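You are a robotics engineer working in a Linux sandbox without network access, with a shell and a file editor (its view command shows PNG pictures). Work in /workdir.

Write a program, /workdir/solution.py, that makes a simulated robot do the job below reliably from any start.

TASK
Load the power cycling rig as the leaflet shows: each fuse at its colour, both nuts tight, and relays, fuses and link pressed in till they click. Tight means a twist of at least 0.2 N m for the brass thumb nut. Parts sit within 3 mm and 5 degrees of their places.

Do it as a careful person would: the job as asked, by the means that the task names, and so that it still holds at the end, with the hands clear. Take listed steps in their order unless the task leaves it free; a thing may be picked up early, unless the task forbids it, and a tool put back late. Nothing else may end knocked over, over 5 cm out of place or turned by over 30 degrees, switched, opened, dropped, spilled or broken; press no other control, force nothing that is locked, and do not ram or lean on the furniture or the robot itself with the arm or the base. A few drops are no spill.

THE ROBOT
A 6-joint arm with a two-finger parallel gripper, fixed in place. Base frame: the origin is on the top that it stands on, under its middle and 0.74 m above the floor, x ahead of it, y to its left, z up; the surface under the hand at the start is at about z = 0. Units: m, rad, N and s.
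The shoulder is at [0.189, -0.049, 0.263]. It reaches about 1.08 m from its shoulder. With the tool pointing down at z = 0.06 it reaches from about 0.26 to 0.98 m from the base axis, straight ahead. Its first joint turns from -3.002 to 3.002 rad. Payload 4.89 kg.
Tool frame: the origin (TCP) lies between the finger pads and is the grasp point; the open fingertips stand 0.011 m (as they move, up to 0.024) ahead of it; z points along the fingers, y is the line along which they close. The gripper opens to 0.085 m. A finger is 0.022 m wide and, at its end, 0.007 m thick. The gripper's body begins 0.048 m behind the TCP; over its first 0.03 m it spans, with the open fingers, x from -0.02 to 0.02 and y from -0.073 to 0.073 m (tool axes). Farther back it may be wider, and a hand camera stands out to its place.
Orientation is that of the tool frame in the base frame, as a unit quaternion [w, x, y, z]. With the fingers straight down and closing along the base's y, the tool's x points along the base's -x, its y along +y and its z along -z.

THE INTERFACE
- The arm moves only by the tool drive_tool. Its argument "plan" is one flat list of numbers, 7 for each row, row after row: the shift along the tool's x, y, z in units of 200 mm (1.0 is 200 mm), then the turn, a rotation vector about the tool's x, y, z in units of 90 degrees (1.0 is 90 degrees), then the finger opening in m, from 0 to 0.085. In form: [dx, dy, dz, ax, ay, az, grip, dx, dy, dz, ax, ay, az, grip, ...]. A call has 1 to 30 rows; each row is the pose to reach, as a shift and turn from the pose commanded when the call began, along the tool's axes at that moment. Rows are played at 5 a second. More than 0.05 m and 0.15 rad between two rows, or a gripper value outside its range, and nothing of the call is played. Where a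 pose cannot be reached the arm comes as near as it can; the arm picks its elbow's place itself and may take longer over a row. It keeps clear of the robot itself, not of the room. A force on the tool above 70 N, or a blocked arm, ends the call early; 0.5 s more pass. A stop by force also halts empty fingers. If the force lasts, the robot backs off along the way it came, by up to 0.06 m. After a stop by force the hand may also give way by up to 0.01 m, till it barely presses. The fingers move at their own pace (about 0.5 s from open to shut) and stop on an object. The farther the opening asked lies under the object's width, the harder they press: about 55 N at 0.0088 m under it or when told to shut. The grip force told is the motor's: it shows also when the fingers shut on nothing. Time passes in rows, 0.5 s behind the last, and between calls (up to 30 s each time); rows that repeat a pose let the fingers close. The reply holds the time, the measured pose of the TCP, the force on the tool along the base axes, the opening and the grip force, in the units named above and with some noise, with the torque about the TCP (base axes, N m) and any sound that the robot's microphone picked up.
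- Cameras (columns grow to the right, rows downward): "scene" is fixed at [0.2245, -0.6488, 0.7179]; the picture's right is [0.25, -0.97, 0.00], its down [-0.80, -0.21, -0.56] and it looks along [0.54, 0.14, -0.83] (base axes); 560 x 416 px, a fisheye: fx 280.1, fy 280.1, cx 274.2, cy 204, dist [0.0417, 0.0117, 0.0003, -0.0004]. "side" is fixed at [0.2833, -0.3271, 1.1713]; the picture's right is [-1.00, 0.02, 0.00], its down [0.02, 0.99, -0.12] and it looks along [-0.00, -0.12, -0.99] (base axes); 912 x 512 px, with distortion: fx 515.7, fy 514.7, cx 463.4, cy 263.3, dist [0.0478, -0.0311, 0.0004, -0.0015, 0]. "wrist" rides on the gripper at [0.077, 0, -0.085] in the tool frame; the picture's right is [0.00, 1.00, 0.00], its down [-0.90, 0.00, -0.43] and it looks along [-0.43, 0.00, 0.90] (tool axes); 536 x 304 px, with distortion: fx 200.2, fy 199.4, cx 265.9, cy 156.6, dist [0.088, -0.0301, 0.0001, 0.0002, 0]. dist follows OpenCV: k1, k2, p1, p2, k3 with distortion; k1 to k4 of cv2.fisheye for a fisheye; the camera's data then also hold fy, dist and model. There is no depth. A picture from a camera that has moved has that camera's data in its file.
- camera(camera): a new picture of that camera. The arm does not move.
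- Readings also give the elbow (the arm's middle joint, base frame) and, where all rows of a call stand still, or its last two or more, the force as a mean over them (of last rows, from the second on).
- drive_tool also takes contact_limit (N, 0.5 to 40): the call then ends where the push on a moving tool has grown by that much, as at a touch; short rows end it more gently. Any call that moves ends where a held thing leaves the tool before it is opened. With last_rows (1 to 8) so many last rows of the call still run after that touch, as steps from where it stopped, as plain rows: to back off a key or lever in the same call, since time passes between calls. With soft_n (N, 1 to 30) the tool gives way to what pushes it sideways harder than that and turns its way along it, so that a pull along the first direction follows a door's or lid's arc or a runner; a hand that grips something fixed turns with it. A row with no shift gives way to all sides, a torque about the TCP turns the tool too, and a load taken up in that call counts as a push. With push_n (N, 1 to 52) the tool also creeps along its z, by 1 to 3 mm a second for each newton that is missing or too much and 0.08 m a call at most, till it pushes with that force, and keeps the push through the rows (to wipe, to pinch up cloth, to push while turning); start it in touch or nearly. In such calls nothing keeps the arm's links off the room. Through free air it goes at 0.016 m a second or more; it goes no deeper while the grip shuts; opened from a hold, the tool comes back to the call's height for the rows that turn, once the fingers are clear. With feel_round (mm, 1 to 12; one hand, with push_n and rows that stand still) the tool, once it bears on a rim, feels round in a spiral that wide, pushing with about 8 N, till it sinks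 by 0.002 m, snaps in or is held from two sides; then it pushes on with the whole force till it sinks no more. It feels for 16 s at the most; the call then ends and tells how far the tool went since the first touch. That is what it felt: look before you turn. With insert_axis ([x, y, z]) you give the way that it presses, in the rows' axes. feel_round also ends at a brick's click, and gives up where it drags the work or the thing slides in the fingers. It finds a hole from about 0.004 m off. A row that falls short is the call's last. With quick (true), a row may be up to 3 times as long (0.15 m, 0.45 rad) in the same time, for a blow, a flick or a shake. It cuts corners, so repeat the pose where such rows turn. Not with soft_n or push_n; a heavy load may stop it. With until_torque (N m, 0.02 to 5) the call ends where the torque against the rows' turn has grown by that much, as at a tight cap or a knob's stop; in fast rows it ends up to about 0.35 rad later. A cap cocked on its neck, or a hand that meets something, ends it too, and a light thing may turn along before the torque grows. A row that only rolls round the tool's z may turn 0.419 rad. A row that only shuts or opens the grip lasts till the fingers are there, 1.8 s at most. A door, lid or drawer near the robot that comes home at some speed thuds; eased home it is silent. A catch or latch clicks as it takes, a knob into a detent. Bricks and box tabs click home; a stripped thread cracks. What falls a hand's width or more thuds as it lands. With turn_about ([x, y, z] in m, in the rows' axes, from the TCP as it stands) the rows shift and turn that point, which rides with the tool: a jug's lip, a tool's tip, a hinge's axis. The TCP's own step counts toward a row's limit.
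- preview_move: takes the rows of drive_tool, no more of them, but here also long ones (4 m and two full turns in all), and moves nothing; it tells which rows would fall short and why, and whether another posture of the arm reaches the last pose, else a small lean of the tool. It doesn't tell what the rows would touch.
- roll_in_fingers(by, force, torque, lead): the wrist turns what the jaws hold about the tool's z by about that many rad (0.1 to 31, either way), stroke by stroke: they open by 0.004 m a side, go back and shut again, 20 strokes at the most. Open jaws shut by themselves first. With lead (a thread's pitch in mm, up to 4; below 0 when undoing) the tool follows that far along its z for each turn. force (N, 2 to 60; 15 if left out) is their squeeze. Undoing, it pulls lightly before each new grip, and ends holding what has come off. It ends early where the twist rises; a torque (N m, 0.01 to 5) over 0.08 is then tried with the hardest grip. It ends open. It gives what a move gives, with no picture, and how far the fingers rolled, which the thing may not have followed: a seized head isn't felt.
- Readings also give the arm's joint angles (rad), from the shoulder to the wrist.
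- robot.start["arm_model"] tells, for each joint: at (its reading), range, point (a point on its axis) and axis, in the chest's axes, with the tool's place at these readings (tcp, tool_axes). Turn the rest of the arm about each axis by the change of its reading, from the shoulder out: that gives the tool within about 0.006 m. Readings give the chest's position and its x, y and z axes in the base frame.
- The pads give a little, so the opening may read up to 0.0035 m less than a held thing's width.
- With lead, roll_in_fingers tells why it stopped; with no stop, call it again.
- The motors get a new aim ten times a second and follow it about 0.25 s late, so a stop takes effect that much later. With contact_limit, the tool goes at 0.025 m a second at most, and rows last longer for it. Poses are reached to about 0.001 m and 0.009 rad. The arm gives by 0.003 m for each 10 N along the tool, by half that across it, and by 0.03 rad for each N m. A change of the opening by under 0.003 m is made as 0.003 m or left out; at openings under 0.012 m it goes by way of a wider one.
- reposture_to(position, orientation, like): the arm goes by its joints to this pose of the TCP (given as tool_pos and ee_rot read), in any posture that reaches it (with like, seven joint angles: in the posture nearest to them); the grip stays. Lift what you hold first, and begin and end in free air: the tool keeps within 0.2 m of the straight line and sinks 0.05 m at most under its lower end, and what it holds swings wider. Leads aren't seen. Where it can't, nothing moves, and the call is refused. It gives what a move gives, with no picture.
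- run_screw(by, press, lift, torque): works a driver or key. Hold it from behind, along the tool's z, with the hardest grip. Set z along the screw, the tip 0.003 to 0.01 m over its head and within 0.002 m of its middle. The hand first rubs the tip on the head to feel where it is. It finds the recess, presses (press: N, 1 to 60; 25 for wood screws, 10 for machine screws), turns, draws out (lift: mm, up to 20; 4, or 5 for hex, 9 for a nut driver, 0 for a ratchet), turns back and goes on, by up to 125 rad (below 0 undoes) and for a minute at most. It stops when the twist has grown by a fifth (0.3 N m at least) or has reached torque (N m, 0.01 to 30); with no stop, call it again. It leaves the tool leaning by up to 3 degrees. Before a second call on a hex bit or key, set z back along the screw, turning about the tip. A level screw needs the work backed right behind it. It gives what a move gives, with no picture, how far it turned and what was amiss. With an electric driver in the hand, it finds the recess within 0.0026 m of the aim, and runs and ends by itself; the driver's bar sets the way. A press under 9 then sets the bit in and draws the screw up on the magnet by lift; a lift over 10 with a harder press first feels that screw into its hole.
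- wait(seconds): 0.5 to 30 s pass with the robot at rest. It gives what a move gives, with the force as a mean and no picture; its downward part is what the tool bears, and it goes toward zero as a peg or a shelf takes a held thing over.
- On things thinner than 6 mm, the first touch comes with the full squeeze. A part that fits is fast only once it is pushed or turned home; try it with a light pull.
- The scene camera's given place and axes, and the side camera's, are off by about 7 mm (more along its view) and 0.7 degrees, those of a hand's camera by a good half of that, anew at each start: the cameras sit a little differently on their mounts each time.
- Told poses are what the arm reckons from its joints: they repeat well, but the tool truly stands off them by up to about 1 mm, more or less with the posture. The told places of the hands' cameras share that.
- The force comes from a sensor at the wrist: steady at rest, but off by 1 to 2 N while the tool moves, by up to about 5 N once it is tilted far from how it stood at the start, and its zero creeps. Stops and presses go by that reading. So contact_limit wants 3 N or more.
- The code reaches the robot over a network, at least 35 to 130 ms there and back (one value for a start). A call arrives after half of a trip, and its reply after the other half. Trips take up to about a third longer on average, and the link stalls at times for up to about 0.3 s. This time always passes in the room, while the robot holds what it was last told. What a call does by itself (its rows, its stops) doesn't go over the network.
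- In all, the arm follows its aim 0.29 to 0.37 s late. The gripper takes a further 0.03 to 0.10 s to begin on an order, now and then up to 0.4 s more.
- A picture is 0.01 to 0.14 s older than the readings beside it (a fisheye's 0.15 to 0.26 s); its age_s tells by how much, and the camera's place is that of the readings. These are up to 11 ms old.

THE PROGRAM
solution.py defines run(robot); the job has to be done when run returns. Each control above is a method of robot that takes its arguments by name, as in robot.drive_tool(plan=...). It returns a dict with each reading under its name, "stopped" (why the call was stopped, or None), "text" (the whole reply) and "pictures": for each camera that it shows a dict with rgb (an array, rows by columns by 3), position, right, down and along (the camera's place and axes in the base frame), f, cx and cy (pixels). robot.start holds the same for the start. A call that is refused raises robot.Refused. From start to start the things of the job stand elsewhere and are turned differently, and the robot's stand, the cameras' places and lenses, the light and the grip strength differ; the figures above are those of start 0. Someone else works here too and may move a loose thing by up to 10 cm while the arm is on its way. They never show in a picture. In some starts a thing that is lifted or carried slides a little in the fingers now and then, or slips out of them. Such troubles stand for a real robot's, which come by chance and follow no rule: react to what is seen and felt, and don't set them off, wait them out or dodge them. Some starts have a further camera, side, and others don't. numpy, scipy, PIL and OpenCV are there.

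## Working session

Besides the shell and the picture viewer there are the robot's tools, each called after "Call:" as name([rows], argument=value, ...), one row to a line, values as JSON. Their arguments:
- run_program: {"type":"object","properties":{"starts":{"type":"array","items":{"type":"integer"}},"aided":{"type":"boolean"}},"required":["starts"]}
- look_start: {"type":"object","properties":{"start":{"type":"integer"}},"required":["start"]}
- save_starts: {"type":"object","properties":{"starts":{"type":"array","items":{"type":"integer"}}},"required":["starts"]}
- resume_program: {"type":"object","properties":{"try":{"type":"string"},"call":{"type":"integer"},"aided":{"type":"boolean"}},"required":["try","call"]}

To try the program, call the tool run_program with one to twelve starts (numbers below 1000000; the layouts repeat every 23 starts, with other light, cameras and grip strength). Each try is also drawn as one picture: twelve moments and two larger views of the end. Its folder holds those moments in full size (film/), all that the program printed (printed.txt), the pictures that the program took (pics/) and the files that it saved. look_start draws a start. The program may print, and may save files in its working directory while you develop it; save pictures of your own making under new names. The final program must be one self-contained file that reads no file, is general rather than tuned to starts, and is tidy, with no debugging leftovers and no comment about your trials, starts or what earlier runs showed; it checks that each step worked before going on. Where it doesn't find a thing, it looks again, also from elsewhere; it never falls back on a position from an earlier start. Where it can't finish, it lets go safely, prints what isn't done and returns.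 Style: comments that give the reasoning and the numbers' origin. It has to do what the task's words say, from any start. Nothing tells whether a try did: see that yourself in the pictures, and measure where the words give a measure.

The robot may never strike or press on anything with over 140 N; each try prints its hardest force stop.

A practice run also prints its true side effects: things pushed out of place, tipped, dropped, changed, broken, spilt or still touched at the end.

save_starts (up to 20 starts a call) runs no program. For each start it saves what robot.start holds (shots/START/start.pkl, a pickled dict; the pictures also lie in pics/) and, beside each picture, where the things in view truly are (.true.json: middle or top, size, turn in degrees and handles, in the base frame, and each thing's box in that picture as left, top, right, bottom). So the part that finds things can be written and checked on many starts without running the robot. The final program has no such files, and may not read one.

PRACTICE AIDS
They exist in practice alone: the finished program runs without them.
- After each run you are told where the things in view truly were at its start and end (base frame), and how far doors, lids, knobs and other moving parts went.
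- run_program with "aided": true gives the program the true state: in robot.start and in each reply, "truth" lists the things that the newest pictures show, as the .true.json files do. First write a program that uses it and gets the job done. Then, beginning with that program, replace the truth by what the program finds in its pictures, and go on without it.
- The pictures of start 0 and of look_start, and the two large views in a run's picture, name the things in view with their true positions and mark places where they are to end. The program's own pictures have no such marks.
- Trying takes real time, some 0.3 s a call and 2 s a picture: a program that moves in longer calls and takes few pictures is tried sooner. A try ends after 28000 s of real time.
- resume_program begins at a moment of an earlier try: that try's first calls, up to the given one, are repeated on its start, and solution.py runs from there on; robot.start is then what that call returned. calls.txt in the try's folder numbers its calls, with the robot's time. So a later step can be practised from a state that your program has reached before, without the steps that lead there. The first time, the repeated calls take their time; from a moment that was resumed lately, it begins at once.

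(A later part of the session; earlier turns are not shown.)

Call:
resume_program(try="017_start39", call=114)

```text
start 39: the program ran to its end; ended at 172 s after 19 calls; force stops 0; side effects: pc relay1 is still touched; picture: runs/019_start39/film.png
truly, at the start (base frame, m): test module middle [0.376, -0.832, 0.011], turned -3.0 degrees; heat sink middle [0.279, -0.651, 0.019], turned -101.0 degrees; test module middle [0.422, -0.734, 0.015], turned -127.0 degrees; heat sink middle [0.45, -0.816, 0.016], turned -179.0 degrees; test module middle [0.286, -0.809, 0.015], turned -94.0 degrees; heat sink middle [0.341, -0.763, 0.019], turned -44.0 degrees; test module middle [0.41, -0.641, 0.015], turned -135.0 degrees; heat sink middle [0.268, -0.758, 0.019], turned 1.0 degrees; clamp bar middle [0.364, -0.44, 0.021], turned 90.0 degrees; plug-in relay middle [0.367, -0.243, 0.016], turned -138.0 degrees; orange fuse middle [0.388, -0.113, 0.021], turned 2.0 degrees; plug-in relay middle [0.314, -0.224, 0.016], turned -7.0 degrees; yellow fuse middle [0.439, -0.277, 0.013], turned -69.0 degrees; plug-in relay middle [0.303, -0.147, 0.016], turned 9.0 degrees; red fuse middle [0.448, -0.101, 0.01], turned -143.0 degrees; plug-in relay middle [0.318, -0.073, 0.016], turned -138.0 degrees
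truly, at the end (base frame, m): test module middle [0.376, -0.832, 0.011], turned -3.0 degrees; heat sink middle [0.279, -0.651, 0.019], turned -101.0 degrees; test module middle [0.422, -0.734, 0.015], turned -127.0 degrees; heat sink middle [0.45, -0.816, 0.016], turned -180.0 degrees; test module middle [0.286, -0.809, 0.015], turned -94.0 degrees; heat sink middle [0.341, -0.763, 0.019], turned -44.0 degrees; test module middle [0.41, -0.641, 0.015], turned -135.0 degrees; heat sink middle [0.268, -0.758, 0.019], turned 1.0 degrees; clamp bar middle [0.364, -0.44, 0.021], turned 90.0 degrees; plug-in relay middle [0.252, -0.525, 0.05], turned -90.0 degrees; orange fuse middle [0.388, -0.113, 0.021], turned 2.0 degrees; plug-in relay middle [0.239, -0.177, 0.016], turned -6.0 degrees; yellow fuse middle [0.439, -0.277, 0.013], turned -69.0 degrees; plug-in relay middle [0.303, -0.147, 0.016], turned 9.0 degrees; red fuse middle [0.448, -0.101, 0.01], turned -143.0 degrees; plug-in relay middle [0.318, -0.073, 0.016], turned -138.0 degrees
start 151.4 [-0.3 0.3 13.0] [0.2 -0.2 -0.0] [2.7 -0.2 -0.3] [0.2 2.8 0.0]  
h11 152.8 [-0.4 0.5 10.6] [-0.2 0.4 0.1] [2.8 -0.1 -0.3] [0.2 2.9 0.0]  
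h9 154.0 [-0.3 0.5 8.6] [-0.2 0.4 0.1] [2.7 -0.2 -0.3] [0.3 3.1 -0.1]  
h8 155.3 [-0.2 0.1 7.6] [-0.2 0.4 0.1] [2.8 -0.1 -0.2] [0.2 2.8 0.1]  
h7 156.6 [0.0 0.1 7.0] [-0.2 0.5 0.2] [2.8 -0.1 1.7] [0.5 3.5 -0.2]  
h6 157.9 [0.1 0.1 6.7] [-0.2 0.5 0.1] [2.3 0.1 3.1] [0.6 3.5 -0.5]  
h5 159.2 [0.4 0.3 6.3] [-0.2 0.6 0.1] [2.1 0.6 5.3] [0.8 4.2 -0.6]  
h4 160.5 [0.5 0.1 6.1] [-0.2 0.6 0.1] [1.9 1.0 6.2] [0.8 4.6 -0.4]  
h3 161.8 [0.2 -0.1 5.4] [-0.3 0.8 -0.0] [1.6 1.5 8.2] [0.9 5.2 -0.3]  
h2 163.1 [0.3 -0.3 5.0] [-0.2 1.0 0.1] [1.4 2.5 11.3] [1.1 6.4 -0.3]  
h0 164.4 [0.5 -0.6 4.7] [-0.2 1.1 0.1] [1.0 3.5 15.0] [1.0 6.6 -0.6]  
h-2 165.7 [0.6 -0.4 4.6] [-0.3 1.3 0.1] [1.8 2.4 21.0] [0.5 7.4 -0.3]  
h-4 167.0 [0.7 -0.5 4.5] [-0.3 1.5 -0.0] [1.9 6.2 27.8] [0.8 8.9 -0.9]  
h-6 168.3 [0.8 -0.5 4.4] [-0.3 1.6 -0.0] [0.8 8.2 34.8] [1.3 11.0 -1.4]  
h-8 169.6 [0.9 -0.5 4.3] [-0.4 1.9 0.0] [0.1 10.0 41.2] [1.5 12.0 -2.0]  
h-10 170.9 [1.1 -0.4 3.9] [-0.4 2.1 0.0] [-0.8 11.6 48.1] [1.1 13.8 -1.9]  
h-12 172.1 [1.2 -0.4 3.8] [-0.4 2.3 -0.1] [-1.4 12.2 52.0] [1.0 15.0 -2.1]
```

```bash
cd /workdir; wc -l src/*.py; cat mon.txt | tail -5; ls runs
```

```text
   71 src/00_head.py
  122 src/05_solid.py
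   58 src/10_model.py
  129 src/15_parts.py
   60 src/20_kin.py
   73 src/30_view.py
  141 src/40_rig.py
   64 src/45_paint.py
  164 src/50_fit.py
  132 src/60_arm.py
  148 src/65_grasp.py
  185 src/70_bench.py
  277 src/80_job.py
 1624 total
11:34:44 374 0.06 16 14 4 3 106
11:35:44 361 0.02 16 14 4 3 106
11:36:44 392 0.01 16 14 4 3 110
11:37:44 334 0.06 16 15
11:38:44 315 0.02 16
003_start0
004_start0
005_start0
006_start0
007_start0
008_start0
008_start13
008_start15
008_start5
009_start0
010_start0
011_start0
012_start0
013_start23
013_start24
013_start25
013_start26
013_start27
013_start28
013_start29
013_start30
013_start31
013_start32
013_start33
013_start34
014_start25
014_start33
015_start23
015_start24
015_start26
015_start27
015_start28
015_start29
015_start30
015_start31
015_start32
015_start34
015_start35
015_start37
016_start0
017_start38
017_start39
017_start40
017_start41
017_start42
017_start43
018_start40
019_start39
```

```bash
cd /workdir; cat src/80_job.py
```

```text
# ---------------------------------------------------------------- the job

SPARE_MOVES = 12  # per step, for moving parts aside and for second tries
NUT_PITCH, NUT_TRAVEL = 1.0 * MM, 5.9 * MM  # from where the thread begins down to the bar
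NUT_TWIST = 0.3  # N m; half as much again as "tight" asks for


class Job:
    def __init__(self, robot):
        self.arm = Arm(robot)
        self.bench = Bench(self.arm)
        self.held = None  # the part in the fingers, in the tool's frame
        self.filled = {}  # the part in each place, by the place's name
        self.setbacks = 0

    # ---- choosing

    def shaken(self, worth):
        """After setbacks the choice is partly left to chance, so that the same mistake isn't made again."""
        return worth + self.bench.random.normal(0, min(self.setbacks, 4))

    def moves_for(self, part, place):
        """The moves that bring a part nearer to its place, best first: straight there, or by way of the mat."""
        bench, solids = self.bench, self.bench.solids(without=part)
        direct = fitting_moves(part, place, bench.rig, solids)
        yield from sorted(direct, key=lambda move: -self.shaken(move.grasp["worth"]))[:6]
        for start, grasps in itertools.islice(taking_ways(part, solids, bench.random), 3):
            for spot in itertools.islice(bench.free_spots(part.frame[:3, 3], solids), 3):
                moves = putting_moves(part.kind, start, grasps, spot, solids)
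                helpful = (move for move in moves if any(
                    then.grasp["worth"] > 9 for then in fitting_moves(Part(part.kind, move.goal), place, bench.rig, solids)))
                yield from itertools.islice(helpful, 2)
                # What lies upside down needs two quarter turns.
                yield from [move for move in moves if move.goal[2, 2] > part.frame[2, 2] + 0.7][:1]

    def easiest(self, places):
        """The loose part that is best to take for one of the places; None if none is known."""
        def ease(part):
            place = next(place for place in places if place.kind is part.kind)
            moves = fitting_moves(part, place, self.bench.rig, self.bench.solids(without=part))
            return self.shaken(moves[0].grasp["worth"] if moves else 0)
        return max((part for part in self.bench.loose if any(place.kind is part.kind for place in places)),
                   key=ease, default=None)

    # ---- handling

    def take(self, part, move, views):
        """Takes a part up. False if the arm has no way there or on to where the move ends."""
        arm, bench, grasp = self.arm, self.bench, move.grasp
        tool, others = move.start @ grasp["tool"], bench.solids(without=part)
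        held = Part(part.kind, inverse(grasp["tool"]))
        onward = routes(shifted(tool, UP * HOVER), shifted(move.goal @ grasp["tool"], UP * HOVER), grasp["width"],
                        others, held.group)
        arm.grip = grasp["width"] + 2 * grasp["play"]
        if not (next(onward, None) and arm.travel(backed_off(tool), bench.solids(), then=[tool])):
            return False
        # A last picture tells whether it has been moved meanwhile, and sharpens its place.
        view, near = bench.painted(arm.look()), others.near(part.frame[:3, 3], 0.2)
        still = fitted_part(part.kind, part.frame, [view], near, spread=(0.3 * MM,) * 3 + (DEG,) * 3, reaches=(1.5, 1.5))
        note("pregrasp", part.merit, still.merit)
        if still.merit < 0.5:
            raise Trouble(f"the {part.kind.name} isn't where it was")
        frame = fit_edges(part.kind, part.frame, views + [view] * 2, near, reaches=(2, 1.5, 1.5))[0]
        tool = frame @ inverse(part.frame) @ tool
        arm.slide(backed_off(tool, 0.022))
        arm.slide(tool, contact_limit=6)
        if arm.stopped and arm.tool[2, 3] > tool[2, 3] + 1.5 * MM:
            raise Trouble(f"the fingers met something beside the {part.kind.name}")
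        held.frame = inverse(arm.tool) @ tool @ held.frame
        held.frame[1, 3] = inverse(grasp["tool"])[1, 3]  # the closing pads bring it to the middle
        arm.set_grip(0)
        note("grip", grasp["width"], arm.opening, arm.force)
        # The pads give by up to 3.5 mm; a part taken askew is wider than it is square.
        if not -4 * MM < arm.opening - grasp["width"] < max(1.5 * MM, 2 * grasp["play"] - 10 * MM):
            raise Trouble(f"the fingers didn't close on the {part.kind.name}")
        self.held = held
        bench.loose.remove(part)
        arm.slide(shifted(arm.tool, UP * HOVER))
        return True

    def carry_over(self, goal, height):
        """Brings the held part to a height above a goal."""
        seat = goal @ inverse(self.held.frame)
        if not self.arm.travel(shifted(seat, UP * height), self.bench.solids(), self.held.group, then=[seat]):
            raise Trouble(f"the arm has no way to carry the {self.held.kind.name}")

    def let_go(self, play):
        """Opens the fingers and draws back. Returns the part, in the base frame."""
        arm = self.arm
        part, self.held = Part(self.held.kind, arm.tool @ self.held.frame), None
        arm.set_grip(min(arm.opening + 2 * play + 1.5 * MM, FULL_OPENING))
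        arm.slide(backed_off(arm.tool))
        return part

    def put_down(self, goal):
        """Sets the held part on the mat, by touch, since it may have slid in the fingers."""
        arm = self.arm
        self.carry_over(goal, 0.03)
        arm.slide(shifted(arm.tool, -UP * 0.036), contact_limit=4)
        self.bench.loose.append(self.let_go(5 * MM))

    def insert(self, place, goal):
        """Lowers the held part into its place and pushes it home. Returns whether it clicked."""
        arm, bench, in_rig = self.arm, self.bench, inverse(self.bench.rig) @ goal
        self.carry_over(goal, place.depth + 0.025)
        for _ in range(3):
            # One picture shows both the part in the fingers and the board, so the camera's errors cancel.
            view = arm.look()
            rig, held = follow_rig(view, bench.rig), held_part(self.held, view)
            note("hover", None if rig is None else (inverse(bench.rig) @ rig)[:3, 3] / MM, held.merit,
                 (held.frame - self.held.frame)[:3, 3] / MM, rotvec_of(held.frame[:3, :3] @ self.held.frame[:3, :3].T) / DEG,
                 keep=(self.held, held, in_rig))
            if rig is None:
                raise Trouble("the rig isn't where it was")
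            bench.rig, self.held = rig, held
            seat = rig @ in_rig @ inverse(held.frame)
            if hand_clearance(seat[None], arm.opening, bench.solids(), MM)[0] < -1.5 * MM:
                raise Trouble(f"the {held.kind.name} has slid too far in the fingers")
            arm.slide(shifted(seat, UP * (place.depth + 0.007)))
            arm.heard = ""
            arm.slide(shifted(seat, -UP * 0.005), contact_limit=5)
            note("touch", (arm.tool - seat)[:3, 3] / MM, arm.force, arm.stopped[:20])
            short = arm.tool[2, 3] - seat[2, 3]
            if arm.stopped and short > 0.75 * place.depth:
                arm.press_down(place.push, feel_round=3)
                note("felt", (arm.tool - seat)[:3, 3] / MM, arm.force, arm.stopped[:50], arm.heard)
            elif arm.stopped and place.push == CLICKING:
                arm.press_down(place.push)
                note("pressed", (arm.tool - seat)[:3, 3] / MM, arm.force, arm.stopped[:50], arm.heard)
            elif short > 1.2 * MM:
                arm.slide(shifted(arm.tool, -UP * (short + 0.004)), contact_limit=place.push)
                note("pushed", (arm.tool - seat)[:3, 3] / MM, arm.force, arm.stopped[:50], arm.heard)
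            if "snap" in arm.heard or arm.tool[2, 3] - seat[2, 3] < min(0.6 * place.depth, 0.005):
                return "snap" in arm.heard
            arm.slide(shifted(arm.tool, UP * 0.025))
        raise Trouble(f"{place.name} doesn't go in")

    def over_rig(self, point, opening):
        """Brings the fingertips, pointing down, over a point of the rig. Returns the pose that puts them on it."""
        arm, bench = self.arm, self.bench
        arm.grip = opening
        middle = np.add(point, UP * fingertip(opening))
        tools = [pose(middle, facing_down(yaw)) for yaw in np.arange(4) * 90 * DEG]
        for tool in sorted(tools, key=lambda tool: abs(joints(bench.rig @ tool)[0][5])):
            if arm.travel(shifted(bench.rig @ tool, UP * 0.03), bench.solids(), then=[bench.rig @ tool]):
                rig = follow_rig(arm.look(), bench.rig)
                if rig is None:
                    raise Trouble("the rig isn't where it was")
                bench.rig = rig
                return rig @ tool
        raise Trouble("the arm has no way over the rig")

    def press_home(self, place):
        """Presses a plug that stands in its socket with the shut fingers."""
        arm = self.arm
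        top = self.over_rig(place.frame[:3, 3] + UP * place.kind.size[2] / 2, 0)
        arm.slide(shifted(top, -UP * 0.003), contact_limit=5)
        if arm.stopped and arm.tool[2, 3] < top[2, 3] + 0.005:
            arm.press_down(CLICKING)
        note("press_home", (arm.tool - top)[:3, 3] / MM, arm.force, arm.stopped, arm.heard)
        arm.slide(shifted(arm.tool, UP * HOVER))

    def run_nut(self, place, height):
        """Turns a nut down until it is tight or has sunk to a height. Returns whether it is tight."""
        arm, nut = self.arm, self.filled[place.name]
        # The fingertips stay 3 mm above the nut's underside, clear of the bar.
        tool = self.over_rig(nut.frame[:3, 3] - UP * (NUT.size[2] / 2 - 3 * MM), NUT.size[0] + 0.010)
        seated, tight = place.frame[2, 3] - NUT_TRAVEL, False
        arm.slide(tool, contact_limit=6)
        while not tight and nut.frame[2, 3] > height + 0.05 * MM:
            rolled, tight = arm.roll(min(12, 2 * np.pi * (nut.frame[2, 3] - height) / NUT_PITCH))
            sunk = UP * NUT_PITCH * rolled / (2 * np.pi)
            tool = shifted(tool, -sunk * (nut.frame[2, 3] > seated))
            nut.frame = shifted(nut.frame, -sunk)
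            note("rolled", rolled, tight, nut.frame[2, 3] / MM, (arm.tool - tool)[:3, 3] / MM, arm.stopped, arm.heard)
            arm.slide(pose(tool[:3, 3], turn(swing(arm.tool[:3, 2], -UP)) @ arm.tool[:3, :3]))
        arm.slide(shifted(arm.tool, UP * HOVER))
        return tight

    def tighten(self, first, second):
        """One nut alone would lever the bar's other end up, so the first waits just above the bar for the second."""
        seated = first.frame[2, 3] - NUT_TRAVEL
        self.run_nut(first, seated + 0.8 * MM)
        for place in (second, first, second):
            if not self.run_nut(place, seated - 4 * MM):
                raise Trouble(f"{place.name} turns without getting tight")

    # ---- the steps

    def advance(self, places):
        """One move towards filling one of the places."""
        bench = self.bench
        part = self.easiest(places)
        if part is None:
            bench.survey(bench.survey_views())
            return
        before = part.frame
        part, views = bench.look_closely(part)
        if part is None:
            raise Trouble("a part isn't where it was")
        note("close", part.kind.name, part.merit, apply(inverse(bench.mat), part.frame[:3, 3]) / MM,
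             (part.frame - before)[:3, 3] / MM, angle_between(part.frame[:3, 2], UP) / DEG, keep=(part, views))
        place = next(place for place in places if place.kind is part.kind)
        move = next((move for move in self.moves_for(part, place) if self.take(part, move, views)), None)
        if move is None:
            raise Trouble(f"the hand can't take the {part.kind.name}")
        note("move", move.place and move.place.name, move.grasp["worth"], lean_of(move.start @ move.grasp["tool"]) / DEG,
             lean_of(move.goal @ move.grasp["tool"]) / DEG)
        if move.place is None:
            self.put_down(move.goal)
            return
        clicked = self.insert(place, move.goal)
        self.let_go(LETTING_GO)
        self.filled[place.name] = Part(place.kind, place.frame)
        bench.fitted.append(self.filled[place.name])
        if place.push == CLICKING and not clicked:
            self.press_home(place)

    def recover(self):
        """Gets the hand empty and clear after a setback."""
        arm, bench = self.arm, self.bench
        if self.held and ("left the tool" in arm.stopped or arm.opening < 0.004):
            below = arm.tool[:3, 3] * [1, 1, 0] + UP * MAT_TOP
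            bench.loose.append(Part(self.held.kind, resting(self.held.kind, below, np.eye(3))))
            self.held = None
        if not self.held and arm.grip == 0:
            arm.set_grip(min(arm.opening + 0.008, FULL_OPENING))
        arm.slide(shifted(arm.tool, UP * np.clip(0.13 - arm.tool[2, 3], 0.005, 0.07)))
        if self.held:
            solids, grasp = bench.solids(), np.array([(inverse(self.held.frame), arm.opening, 0, 0, 0)], GRASP)
            for spot in bench.free_spots(arm.tool[:3, 3], solids):
                for move in putting_moves(self.held.kind, None, grasp, spot, solids):
                    self.put_down(move.goal)
                    return

    def inspect(self, places):
        """Looks at the parts of a step from three sides."""
        bench = self.bench
        self.arm.grip = FULL_OPENING
        parts = [self.filled[place.name] for place in places]
        views = bench.views_round(np.concatenate([apply(bench.rig @ part.frame, part.kind.corners) for part in parts]))
        for place, part in zip(places, parts):
            frame, share = fit_edges(part.kind, bench.rig @ part.frame, views, bench.solids(without=part))
            off = inverse(bench.rig @ part.frame) @ frame
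            note("inspect", place.name, share, off[:3, 3] / MM, rotvec_of(off[:3, :3]) / DEG, keep=(part, views))

    def do_step(self, places):
        """Fills the places of one step. Returns whether that was done."""
        self.setbacks = 0
        for _ in range(len(places) + SPARE_MOVES):
            empty = [place for place in places if place.name not in self.filled]
            try:
                if self.held:
                    self.recover()
                if empty:
                    self.advance(empty)
                    continue
                if places[0].kind is NUT:
                    self.tighten(*places)
                self.inspect(places)
                return True
            except Trouble as trouble:
                print(f"Setback: {trouble}.")
                note("TROUBLE", str(trouble), self.arm.stopped)
                self.setbacks += 1
                self.recover()
        return False


def run(robot):
    job = Job(robot)
    steps = leaflet_steps(job.bench.get_to_know())
    for places in steps:
        if not job.do_step(places):
            break
    job.arm.slide(shifted(job.arm.tool, UP * 0.05))
    print("Not done:", [place.name for places in steps for place in places if place.name not in job.filled])
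```

```bash
cd /workdir; cat src/60_arm.py src/15_parts.py
```

```text
# ---------------------------------------------------------------- moving

class Trouble(Exception):
    """A step didn't go as planned; the caller looks again and tries anew."""


def back_clearance(tools, solids, cap):
    """Least gap between the solids and the back of the hand or the wrist's housings."""
    return np.minimum(solids.clearance(tools, BACK_OF_HAND, cap), solids.distance(joints(tools)[1]).min(-1) - 0.075)


def hand_clearance(tools, opening, solids, cap, held=()):
    """Least gap between the solids and the hand, the wrist and the boxes it holds ((frame, boxes) in the tool)."""
    gaps = np.minimum(solids.clearance(tools, hand_boxes(opening), cap), back_clearance(tools, solids, cap))
    return np.minimum(gaps, solids.clearance(tools @ held[0], held[1], cap)) if held else gaps


def routes(start, goal, opening, solids, held=()):
    """Lists of corner poses, lowest first, that lead clear of the solids and within the joints' ranges."""
    covered = Solids(solids.groups + [(pose(), BLANKET)])

    def sound(a, b, arc, things, margin):
        rows = rows_between(a, b, 0.02, 0.1, arc)
        turns = np.abs(np.diff(joints(np.concatenate([[a], rows]))[0], axis=0))
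        return (joint_room(rows).min() > min(0, joint_room(a)) and turns.max() < 0.5
                and hand_clearance(rows, opening, things, 0.02, held).min() >= margin)

    def ways_up(tool):
        """The pose and those straight above it that it can reach, with a finger's breadth of room all round."""
        room = hand_clearance(tool[None], opening, solids, 0.02, held)[0]
        for rise in (0, 0.015, 0.035, 0.06, 0.10, 0.15, 0.22):
            top = shifted(tool, UP * rise)
            if rise and not sound(tool, top, False, solids, min(room - 1 * MM, 1 * MM)):
                return
            if hand_clearance(top[None], opening, covered, 0.02, held)[0] >= 0.012:
                yield rise, top

    pairs = sorted(itertools.product(list(ways_up(start)), list(ways_up(goal))), key=lambda p: p[0][0] + p[1][0])
    for arc in (False, True):
        for (_, first), (_, second) in pairs:
            if sound(first, second, arc, covered, 0.012):
                yield [(first, False), (second, arc), (goal, False)]


class Arm:
    """Drives the robot by poses in the base frame and keeps its latest readings."""

    def __init__(self, robot):
        self.robot, self.grip, self.heard = robot, FULL_OPENING, ""
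        self.read(robot.start)
        self.camera = Camera(robot.start["pictures"]["wrist"], self.tool)

    def read(self, reply):
        w, x, y, z = reply["ee_rot"]
        self.tool = self.aim = pose(reply["tool_pos"], Rotation.from_quat([x, y, z, w]).as_matrix())
        self.opening, self.stopped = reply["opening"], reply.get("stopped") or ""
        self.force = np.array(reply.get("mean force", reply["ft_force"]))
        self.reply = reply
        self.heard += str(reply.get("heard", ""))

    def plan(self, rows, start):
        plan, last = [], np.zeros(3)
        for step in inverse(start) @ np.array(rows):
            # Past half a turn the rotation vector has to grow on, not jump to the other way round.
            rotvec = rotvec_of(step[:3, :3])
            last = min(rotvec, rotvec - 2 * np.pi * unit(rotvec), key=lambda way: np.linalg.norm(way - last))
            plan += [*step[:3, 3] / 0.2, *last / (90 * DEG), self.grip]
        return [float(value) for value in plan]

    def play(self, rows, **how):
        """Drives through the rows. The robot counts them from its commanded pose, of which `aim` is the estimate."""
        start, rows = self.aim, list(rows)
        while rows:
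            # A call holds 30 rows, and its rotation vectors must stay under half a turn.
            count = next((k for k, row in enumerate(rows[:30])
                          if np.linalg.norm(rotvec_of(start[:3, :3].T @ row[:3, :3])) > 2.9), 30)
            self.read(self.robot.drive_tool(plan=self.plan(rows[:count], start), **how))
            if "out of reach" in self.reply["text"]:
                raise Trouble("a pose was out of reach")
            if "left the tool" in self.stopped:
                raise Trouble("the part slipped out of the fingers")
            if "passed its limit" in self.stopped or "blocked" in self.stopped:
                raise Trouble("the hand met something")
            if self.stopped:
                return
            start, rows = rows[:count][-1], rows[count:]
        # The arm stops up to half a millimetre beside its command, to either side. A larger miss is the estimate's.
        miss = inverse(self.tool) @ start
        if np.linalg.norm(miss[:3, 3]) < 1.5 * MM:
            self.aim = nudged(self.tool, np.r_[miss[:3, 3], rotvec_of(miss[:3, :3])] / 2)

    def reaches(self, rows):
        """Whether the robot's own preview passes the rows; it knows where the arm would meet itself."""
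        picked = [rows[k] for k in np.unique(np.linspace(0, len(rows) - 1, 30).round().astype(int))]
        return "every row is in reach" in self.robot.preview_move(plan=self.plan(picked, self.tool))["text"]

    def travel(self, goal, solids, held=(), then=()):
        """Goes to a pose through free air; `then` are poses that must be in reach after it. False if there's no way."""
        # Quick rows cut corners, so each corner is given twice; the last repeats let the arm settle.
        step, turn_step = (0.05, 0.25) if held else (0.10, 0.33)
        opening = self.opening if held else self.grip
        for corners in itertools.islice(routes(self.tool, goal, opening, solids, held), 0, 12, 4):
            rows = [self.tool]
            for corner, arc in corners:
                if not np.allclose(corner, rows[-1]):
                    rows += [*rows_between(rows[-1], corner, step, turn_step, arc), corner]
            if self.reaches(rows[1:] + [goal, *then]):
                self.play(rows[1:] + [goal], quick=True)
                return True
        return False

    def slide(self, goal, step=0.02, **how):
        """A short straight move."""
        self.play([*rows_between(self.aim, goal, step)] + [goal] * (0 if how else 1), **how)

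    def press_down(self, force, **how):
        """Pushes straight down from a touch, whichever way the hand leans."""
        self.play([self.aim] * 3, push_n=force, insert_axis=(-self.tool[2, :3]).tolist(), **how)

    def roll(self, angle):
        """Turns a nut in the fingers, following its thread. Returns how far, and whether it ended tight."""
        self.read(self.robot.roll_in_fingers(by=max(angle, 0.5), force=15, torque=NUT_TWIST, lead=NUT_PITCH / MM))
        self.grip = self.opening
        return self.reply["fingers rolled"], "rose to the torque" in self.stopped

        self.grip = opening
        self.play([self.aim] * 2)

    def look(self):
        picture = self.robot.camera(camera="wrist")["pictures"]["wrist"]
        return View(self.camera, picture, self.tool[:3, 3], self.opening)
# ---------------------------------------------------------------- the loose parts

def sphere_points(count):
    """Evenly spread directions."""
    k = np.arange(count) + 0.5
    z, angle = 1 - 2 * k / count, k * np.pi * (3 - np.sqrt(5))
    return np.column_stack([np.sqrt(1 - z * z) * np.cos(angle), np.sqrt(1 - z * z) * np.sin(angle), z])


SIGHTS = sphere_points(600)
# The ways to lie on a face. Every part is the same turned half round, so four of the six are enough.
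LYING = UPRIGHT, FLAT, ON_END, UPSIDE_DOWN = [turn(np.array(rotvec) * 90 * DEG)
                                              for rotvec in ((0, 0, 0), (1, 0, 0), (0, 1, 0), (2, 0, 0))]
HOLE_RADIUS = 3.6 * MM
ROUNDING = 0.3 * MM  # edges are rounded, so they show this far inside the boxes


class Kind:
    """A part's shape and paints. In its frame x is its width, y its thickness, and z points up once it is fitted."""

    spins = np.array([pose()])  # frames that give other grasps on the same shape

    def __init__(self, name, pieces, rests, pitch=3 * MM, details=None, holes=()):
        """`pieces` are (box, paint) pairs, the main paint first; `rests` are the ways it may be put down.

        `details` are finer boxes for its edges, and `holes` the places (mm) along x where a stud goes through."""
        self.name, self.boxes, self.rests = name, [box for box, _ in pieces], rests
        # The turns that leave it as it was: half round, and upside down too if it is all of a piece.
        flips = [UPRIGHT, UPSIDE_DOWN] if len(pieces) == 1 else [UPRIGHT]
        self.twins = np.array([pose(rotation=yawed(yaw) @ flip) for yaw in (0, np.pi) for flip in flips])
        self.paints = list(dict.fromkeys(paint for _, paint in pieces))
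        self.corners = np.concatenate([corners_of(box) for box in self.boxes])
        self.size = np.ptp(self.corners, axis=0)
        edges, self.core = self.outline(details or self.boxes)
        self.edges = np.array(edges + [edge for x in holes for side in (-1, 1) for edge in
                                       ring_edges(np.array([x * MM, 0, side * self.size[2] / 2]), HOLE_RADIUS, side)])
        # The points on the outside, with the area that each shows towards each of the SIGHTS.
        faces, solid = self.faces(pieces, pitch)
        faces = faces[solid.distance(faces[:, :3] + faces[:, 3:6] * 0.1 * MM) > 0]
        self.points, self.paint = faces[:, :3], faces[:, 7].astype(int)
        self.shown = np.array([faces[:, 6] * np.maximum(faces[:, 3:6] @ sight, 0) * ~solid.hide(self.points, sight)
                               for sight in SIGHTS], np.float32)

    def outline(self, boxes):
        """Rows along its edges, and the solid that hides some of them."""
        seen = [box + [[ROUNDING], [-ROUNDING]] for box in boxes]
        return [edge for box in seen for edge in box_edges(box, 2 * MM)], Solids([(pose(), seen)])

    def faces(self, pieces, pitch):
        """Rows over its faces, each with its paint, and the solid that hides some of them."""
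        rows = [(*face, self.paints.index(paint)) for box, paint in pieces for face in box_faces(box, pitch)]
        return np.array(rows), Solids([(pose(), self.boxes)])

    @functools.lru_cache(None)
    def contacts(self, axis, side):
        """Points, one to the square millimetre, that a flat pad meets at the low (0) or high (1) end of an axis."""
        end = (side - 0.5) * self.size[axis]
        return np.array([point for box in self.boxes if abs(box[side][axis] - end) < 0.1 * MM for point in
                         itertools.product(*[[0] if k == axis else spread_over(*box[:, k], MM) for k in range(3)])])


class Disc(Kind):
    """A round part with a hole; its one box encloses it."""

    spins = np.array([pose(rotation=yawed(yaw * DEG)) for yaw in (0, 30, 60)])

    def outline(self, boxes):
        radius, _, half = self.size / 2 - ROUNDING
        return [edge for side in (-1, 1) for edge in ring_edges(UP * side * half, radius, side)], Solids()

    def faces(self, pieces, pitch):
        return np.array([(*face, 0) for face in disc_faces(self.size[0] / 2, self.size[2], pitch)]), Solids()

    def contacts(self, axis, side):
        points = super().contacts(axis, side)
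        return points if axis == 2 else points[np.abs(points[:, 1 - axis]) < 3 * MM]


def fuse_kind(colour):
    return Kind(colour + " fuse", [(block((29, 9, 21), (0, 0, 5.5)), colour)]
                + [(block((8, 1.4, 11), (x, 0, -10.5)), "white") for x in (-8, 8)], [FLAT])


MODULE = Kind("module", [(block((38, 24, 1), (0, 0, 6.5)), "orange"), (block((40, 26, 13), (0, 0, -0.5)), "black")],
              [UPRIGHT, FLAT, ON_END], 4 * MM)
SINK = Kind("heat sink", [(block((40, 26, 21), (0, 0, 0.5)), "blue"), (block((40, 26, 1), (0, 0, -10.5)), "pink")],
            [UPRIGHT, FLAT, ON_END], 4 * MM, [block((40, 26, 4.5), (0, 0, -8.75))]
            + [block((2.2, 26, 17.5), (x, 0, 2.25)) for x in np.linspace(-18.9, 18.9, 8)])
BAR = Kind("clamp bar", [(block((274, 18, 10)), "white")], [UPRIGHT], 6 * MM, holes=(-STUD_Y, STUD_Y))
NUT = Disc("nut", [(block((26, 26, 11)), "yellow")], [UPRIGHT], holes=(0,))
RELAY = Kind("relay", [(block((23, 16, 25), (0, 0, 3.5)), "white"), (block((14, 8, 7), (0, 0, -12.5)), "black")],
             [FLAT, ON_END])
LINK = Kind("link", [(block((34, 16, 20), (0, 0, 4)), "purple"), (block((25, 8, 8), (0, 0, -10)), "black")],
            [FLAT, ON_END])
FUSES = {colour: fuse_kind(colour) for colour in ("orange", "yellow", "red", "green")}
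KIT = [MODULE] * 4 + [SINK] * 4 + [BAR] + [NUT] * 2 + [RELAY] * 4 + list(FUSES.values()) + [LINK]


class Part:
    def __init__(self, kind, frame, merit=1.0):
        self.kind, self.frame, self.merit = kind, frame, merit

    @property
    def group(self):
        return self.frame, self.kind.boxes

    def overlaps(self, groups):
        return Solids(groups).clearance(self.frame[None], self.kind.boxes, 0)[0] < -4 * MM


# Where a part goes in the rig's frame, how far it sinks from the rim to its seat, the push (N) that seats it,
# and how far the hand may lean there. Plugs mostly lie flat, so the hand leans both to take and to fit them.
Place = collections.namedtuple("Place", "name kind frame depth push steepest")
CLICKING = 48  # N; push fits take up to 45


def leaflet_steps(colours):
    """The leaflet's steps in their order, each a list of places; `colours` are those of the channels' dots."""
    def place(name, kind, position, depth, push, steepest, yaw=90):
        return Place(name, kind, pose(np.array(position) * MM, yawed(yaw * DEG)), depth * MM, push, steepest * DEG)

    channels = [(f"channel {k + 1}'s ", y, FUSES[colours[k]]) for k, y in enumerate(CHANNELS)]
    return [[place(name + "module", MODULE, (POCKET_X, y, 42.6), 19, 15, 16) for name, y, _ in channels],
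            [place(name + "heat sink", SINK, (POCKET_X, y, 60.6), 5, 15, 16) for name, y, _ in channels],
            [place("the clamp bar", BAR, (POCKET_X, 0, 76.6), 21, 15, 26)],
            [place(f"nut {k + 1}", NUT, (POCKET_X, y, 93.0), 5, 10, 1) for k, y in enumerate((-STUD_Y, STUD_Y))],
            [place(name + "relay", RELAY, (RELAY_X, y, 49.6), 6, CLICKING, 66) for name, y, _ in channels],
            [place(name + fuse.name, fuse, (FUSE_X, y, 49.6), 10, CLICKING, 66) for name, y, fuse in channels],
            [place("the link", LINK, (30, 124, 47.6), 6, CLICKING, 66, yaw=0)]]
```

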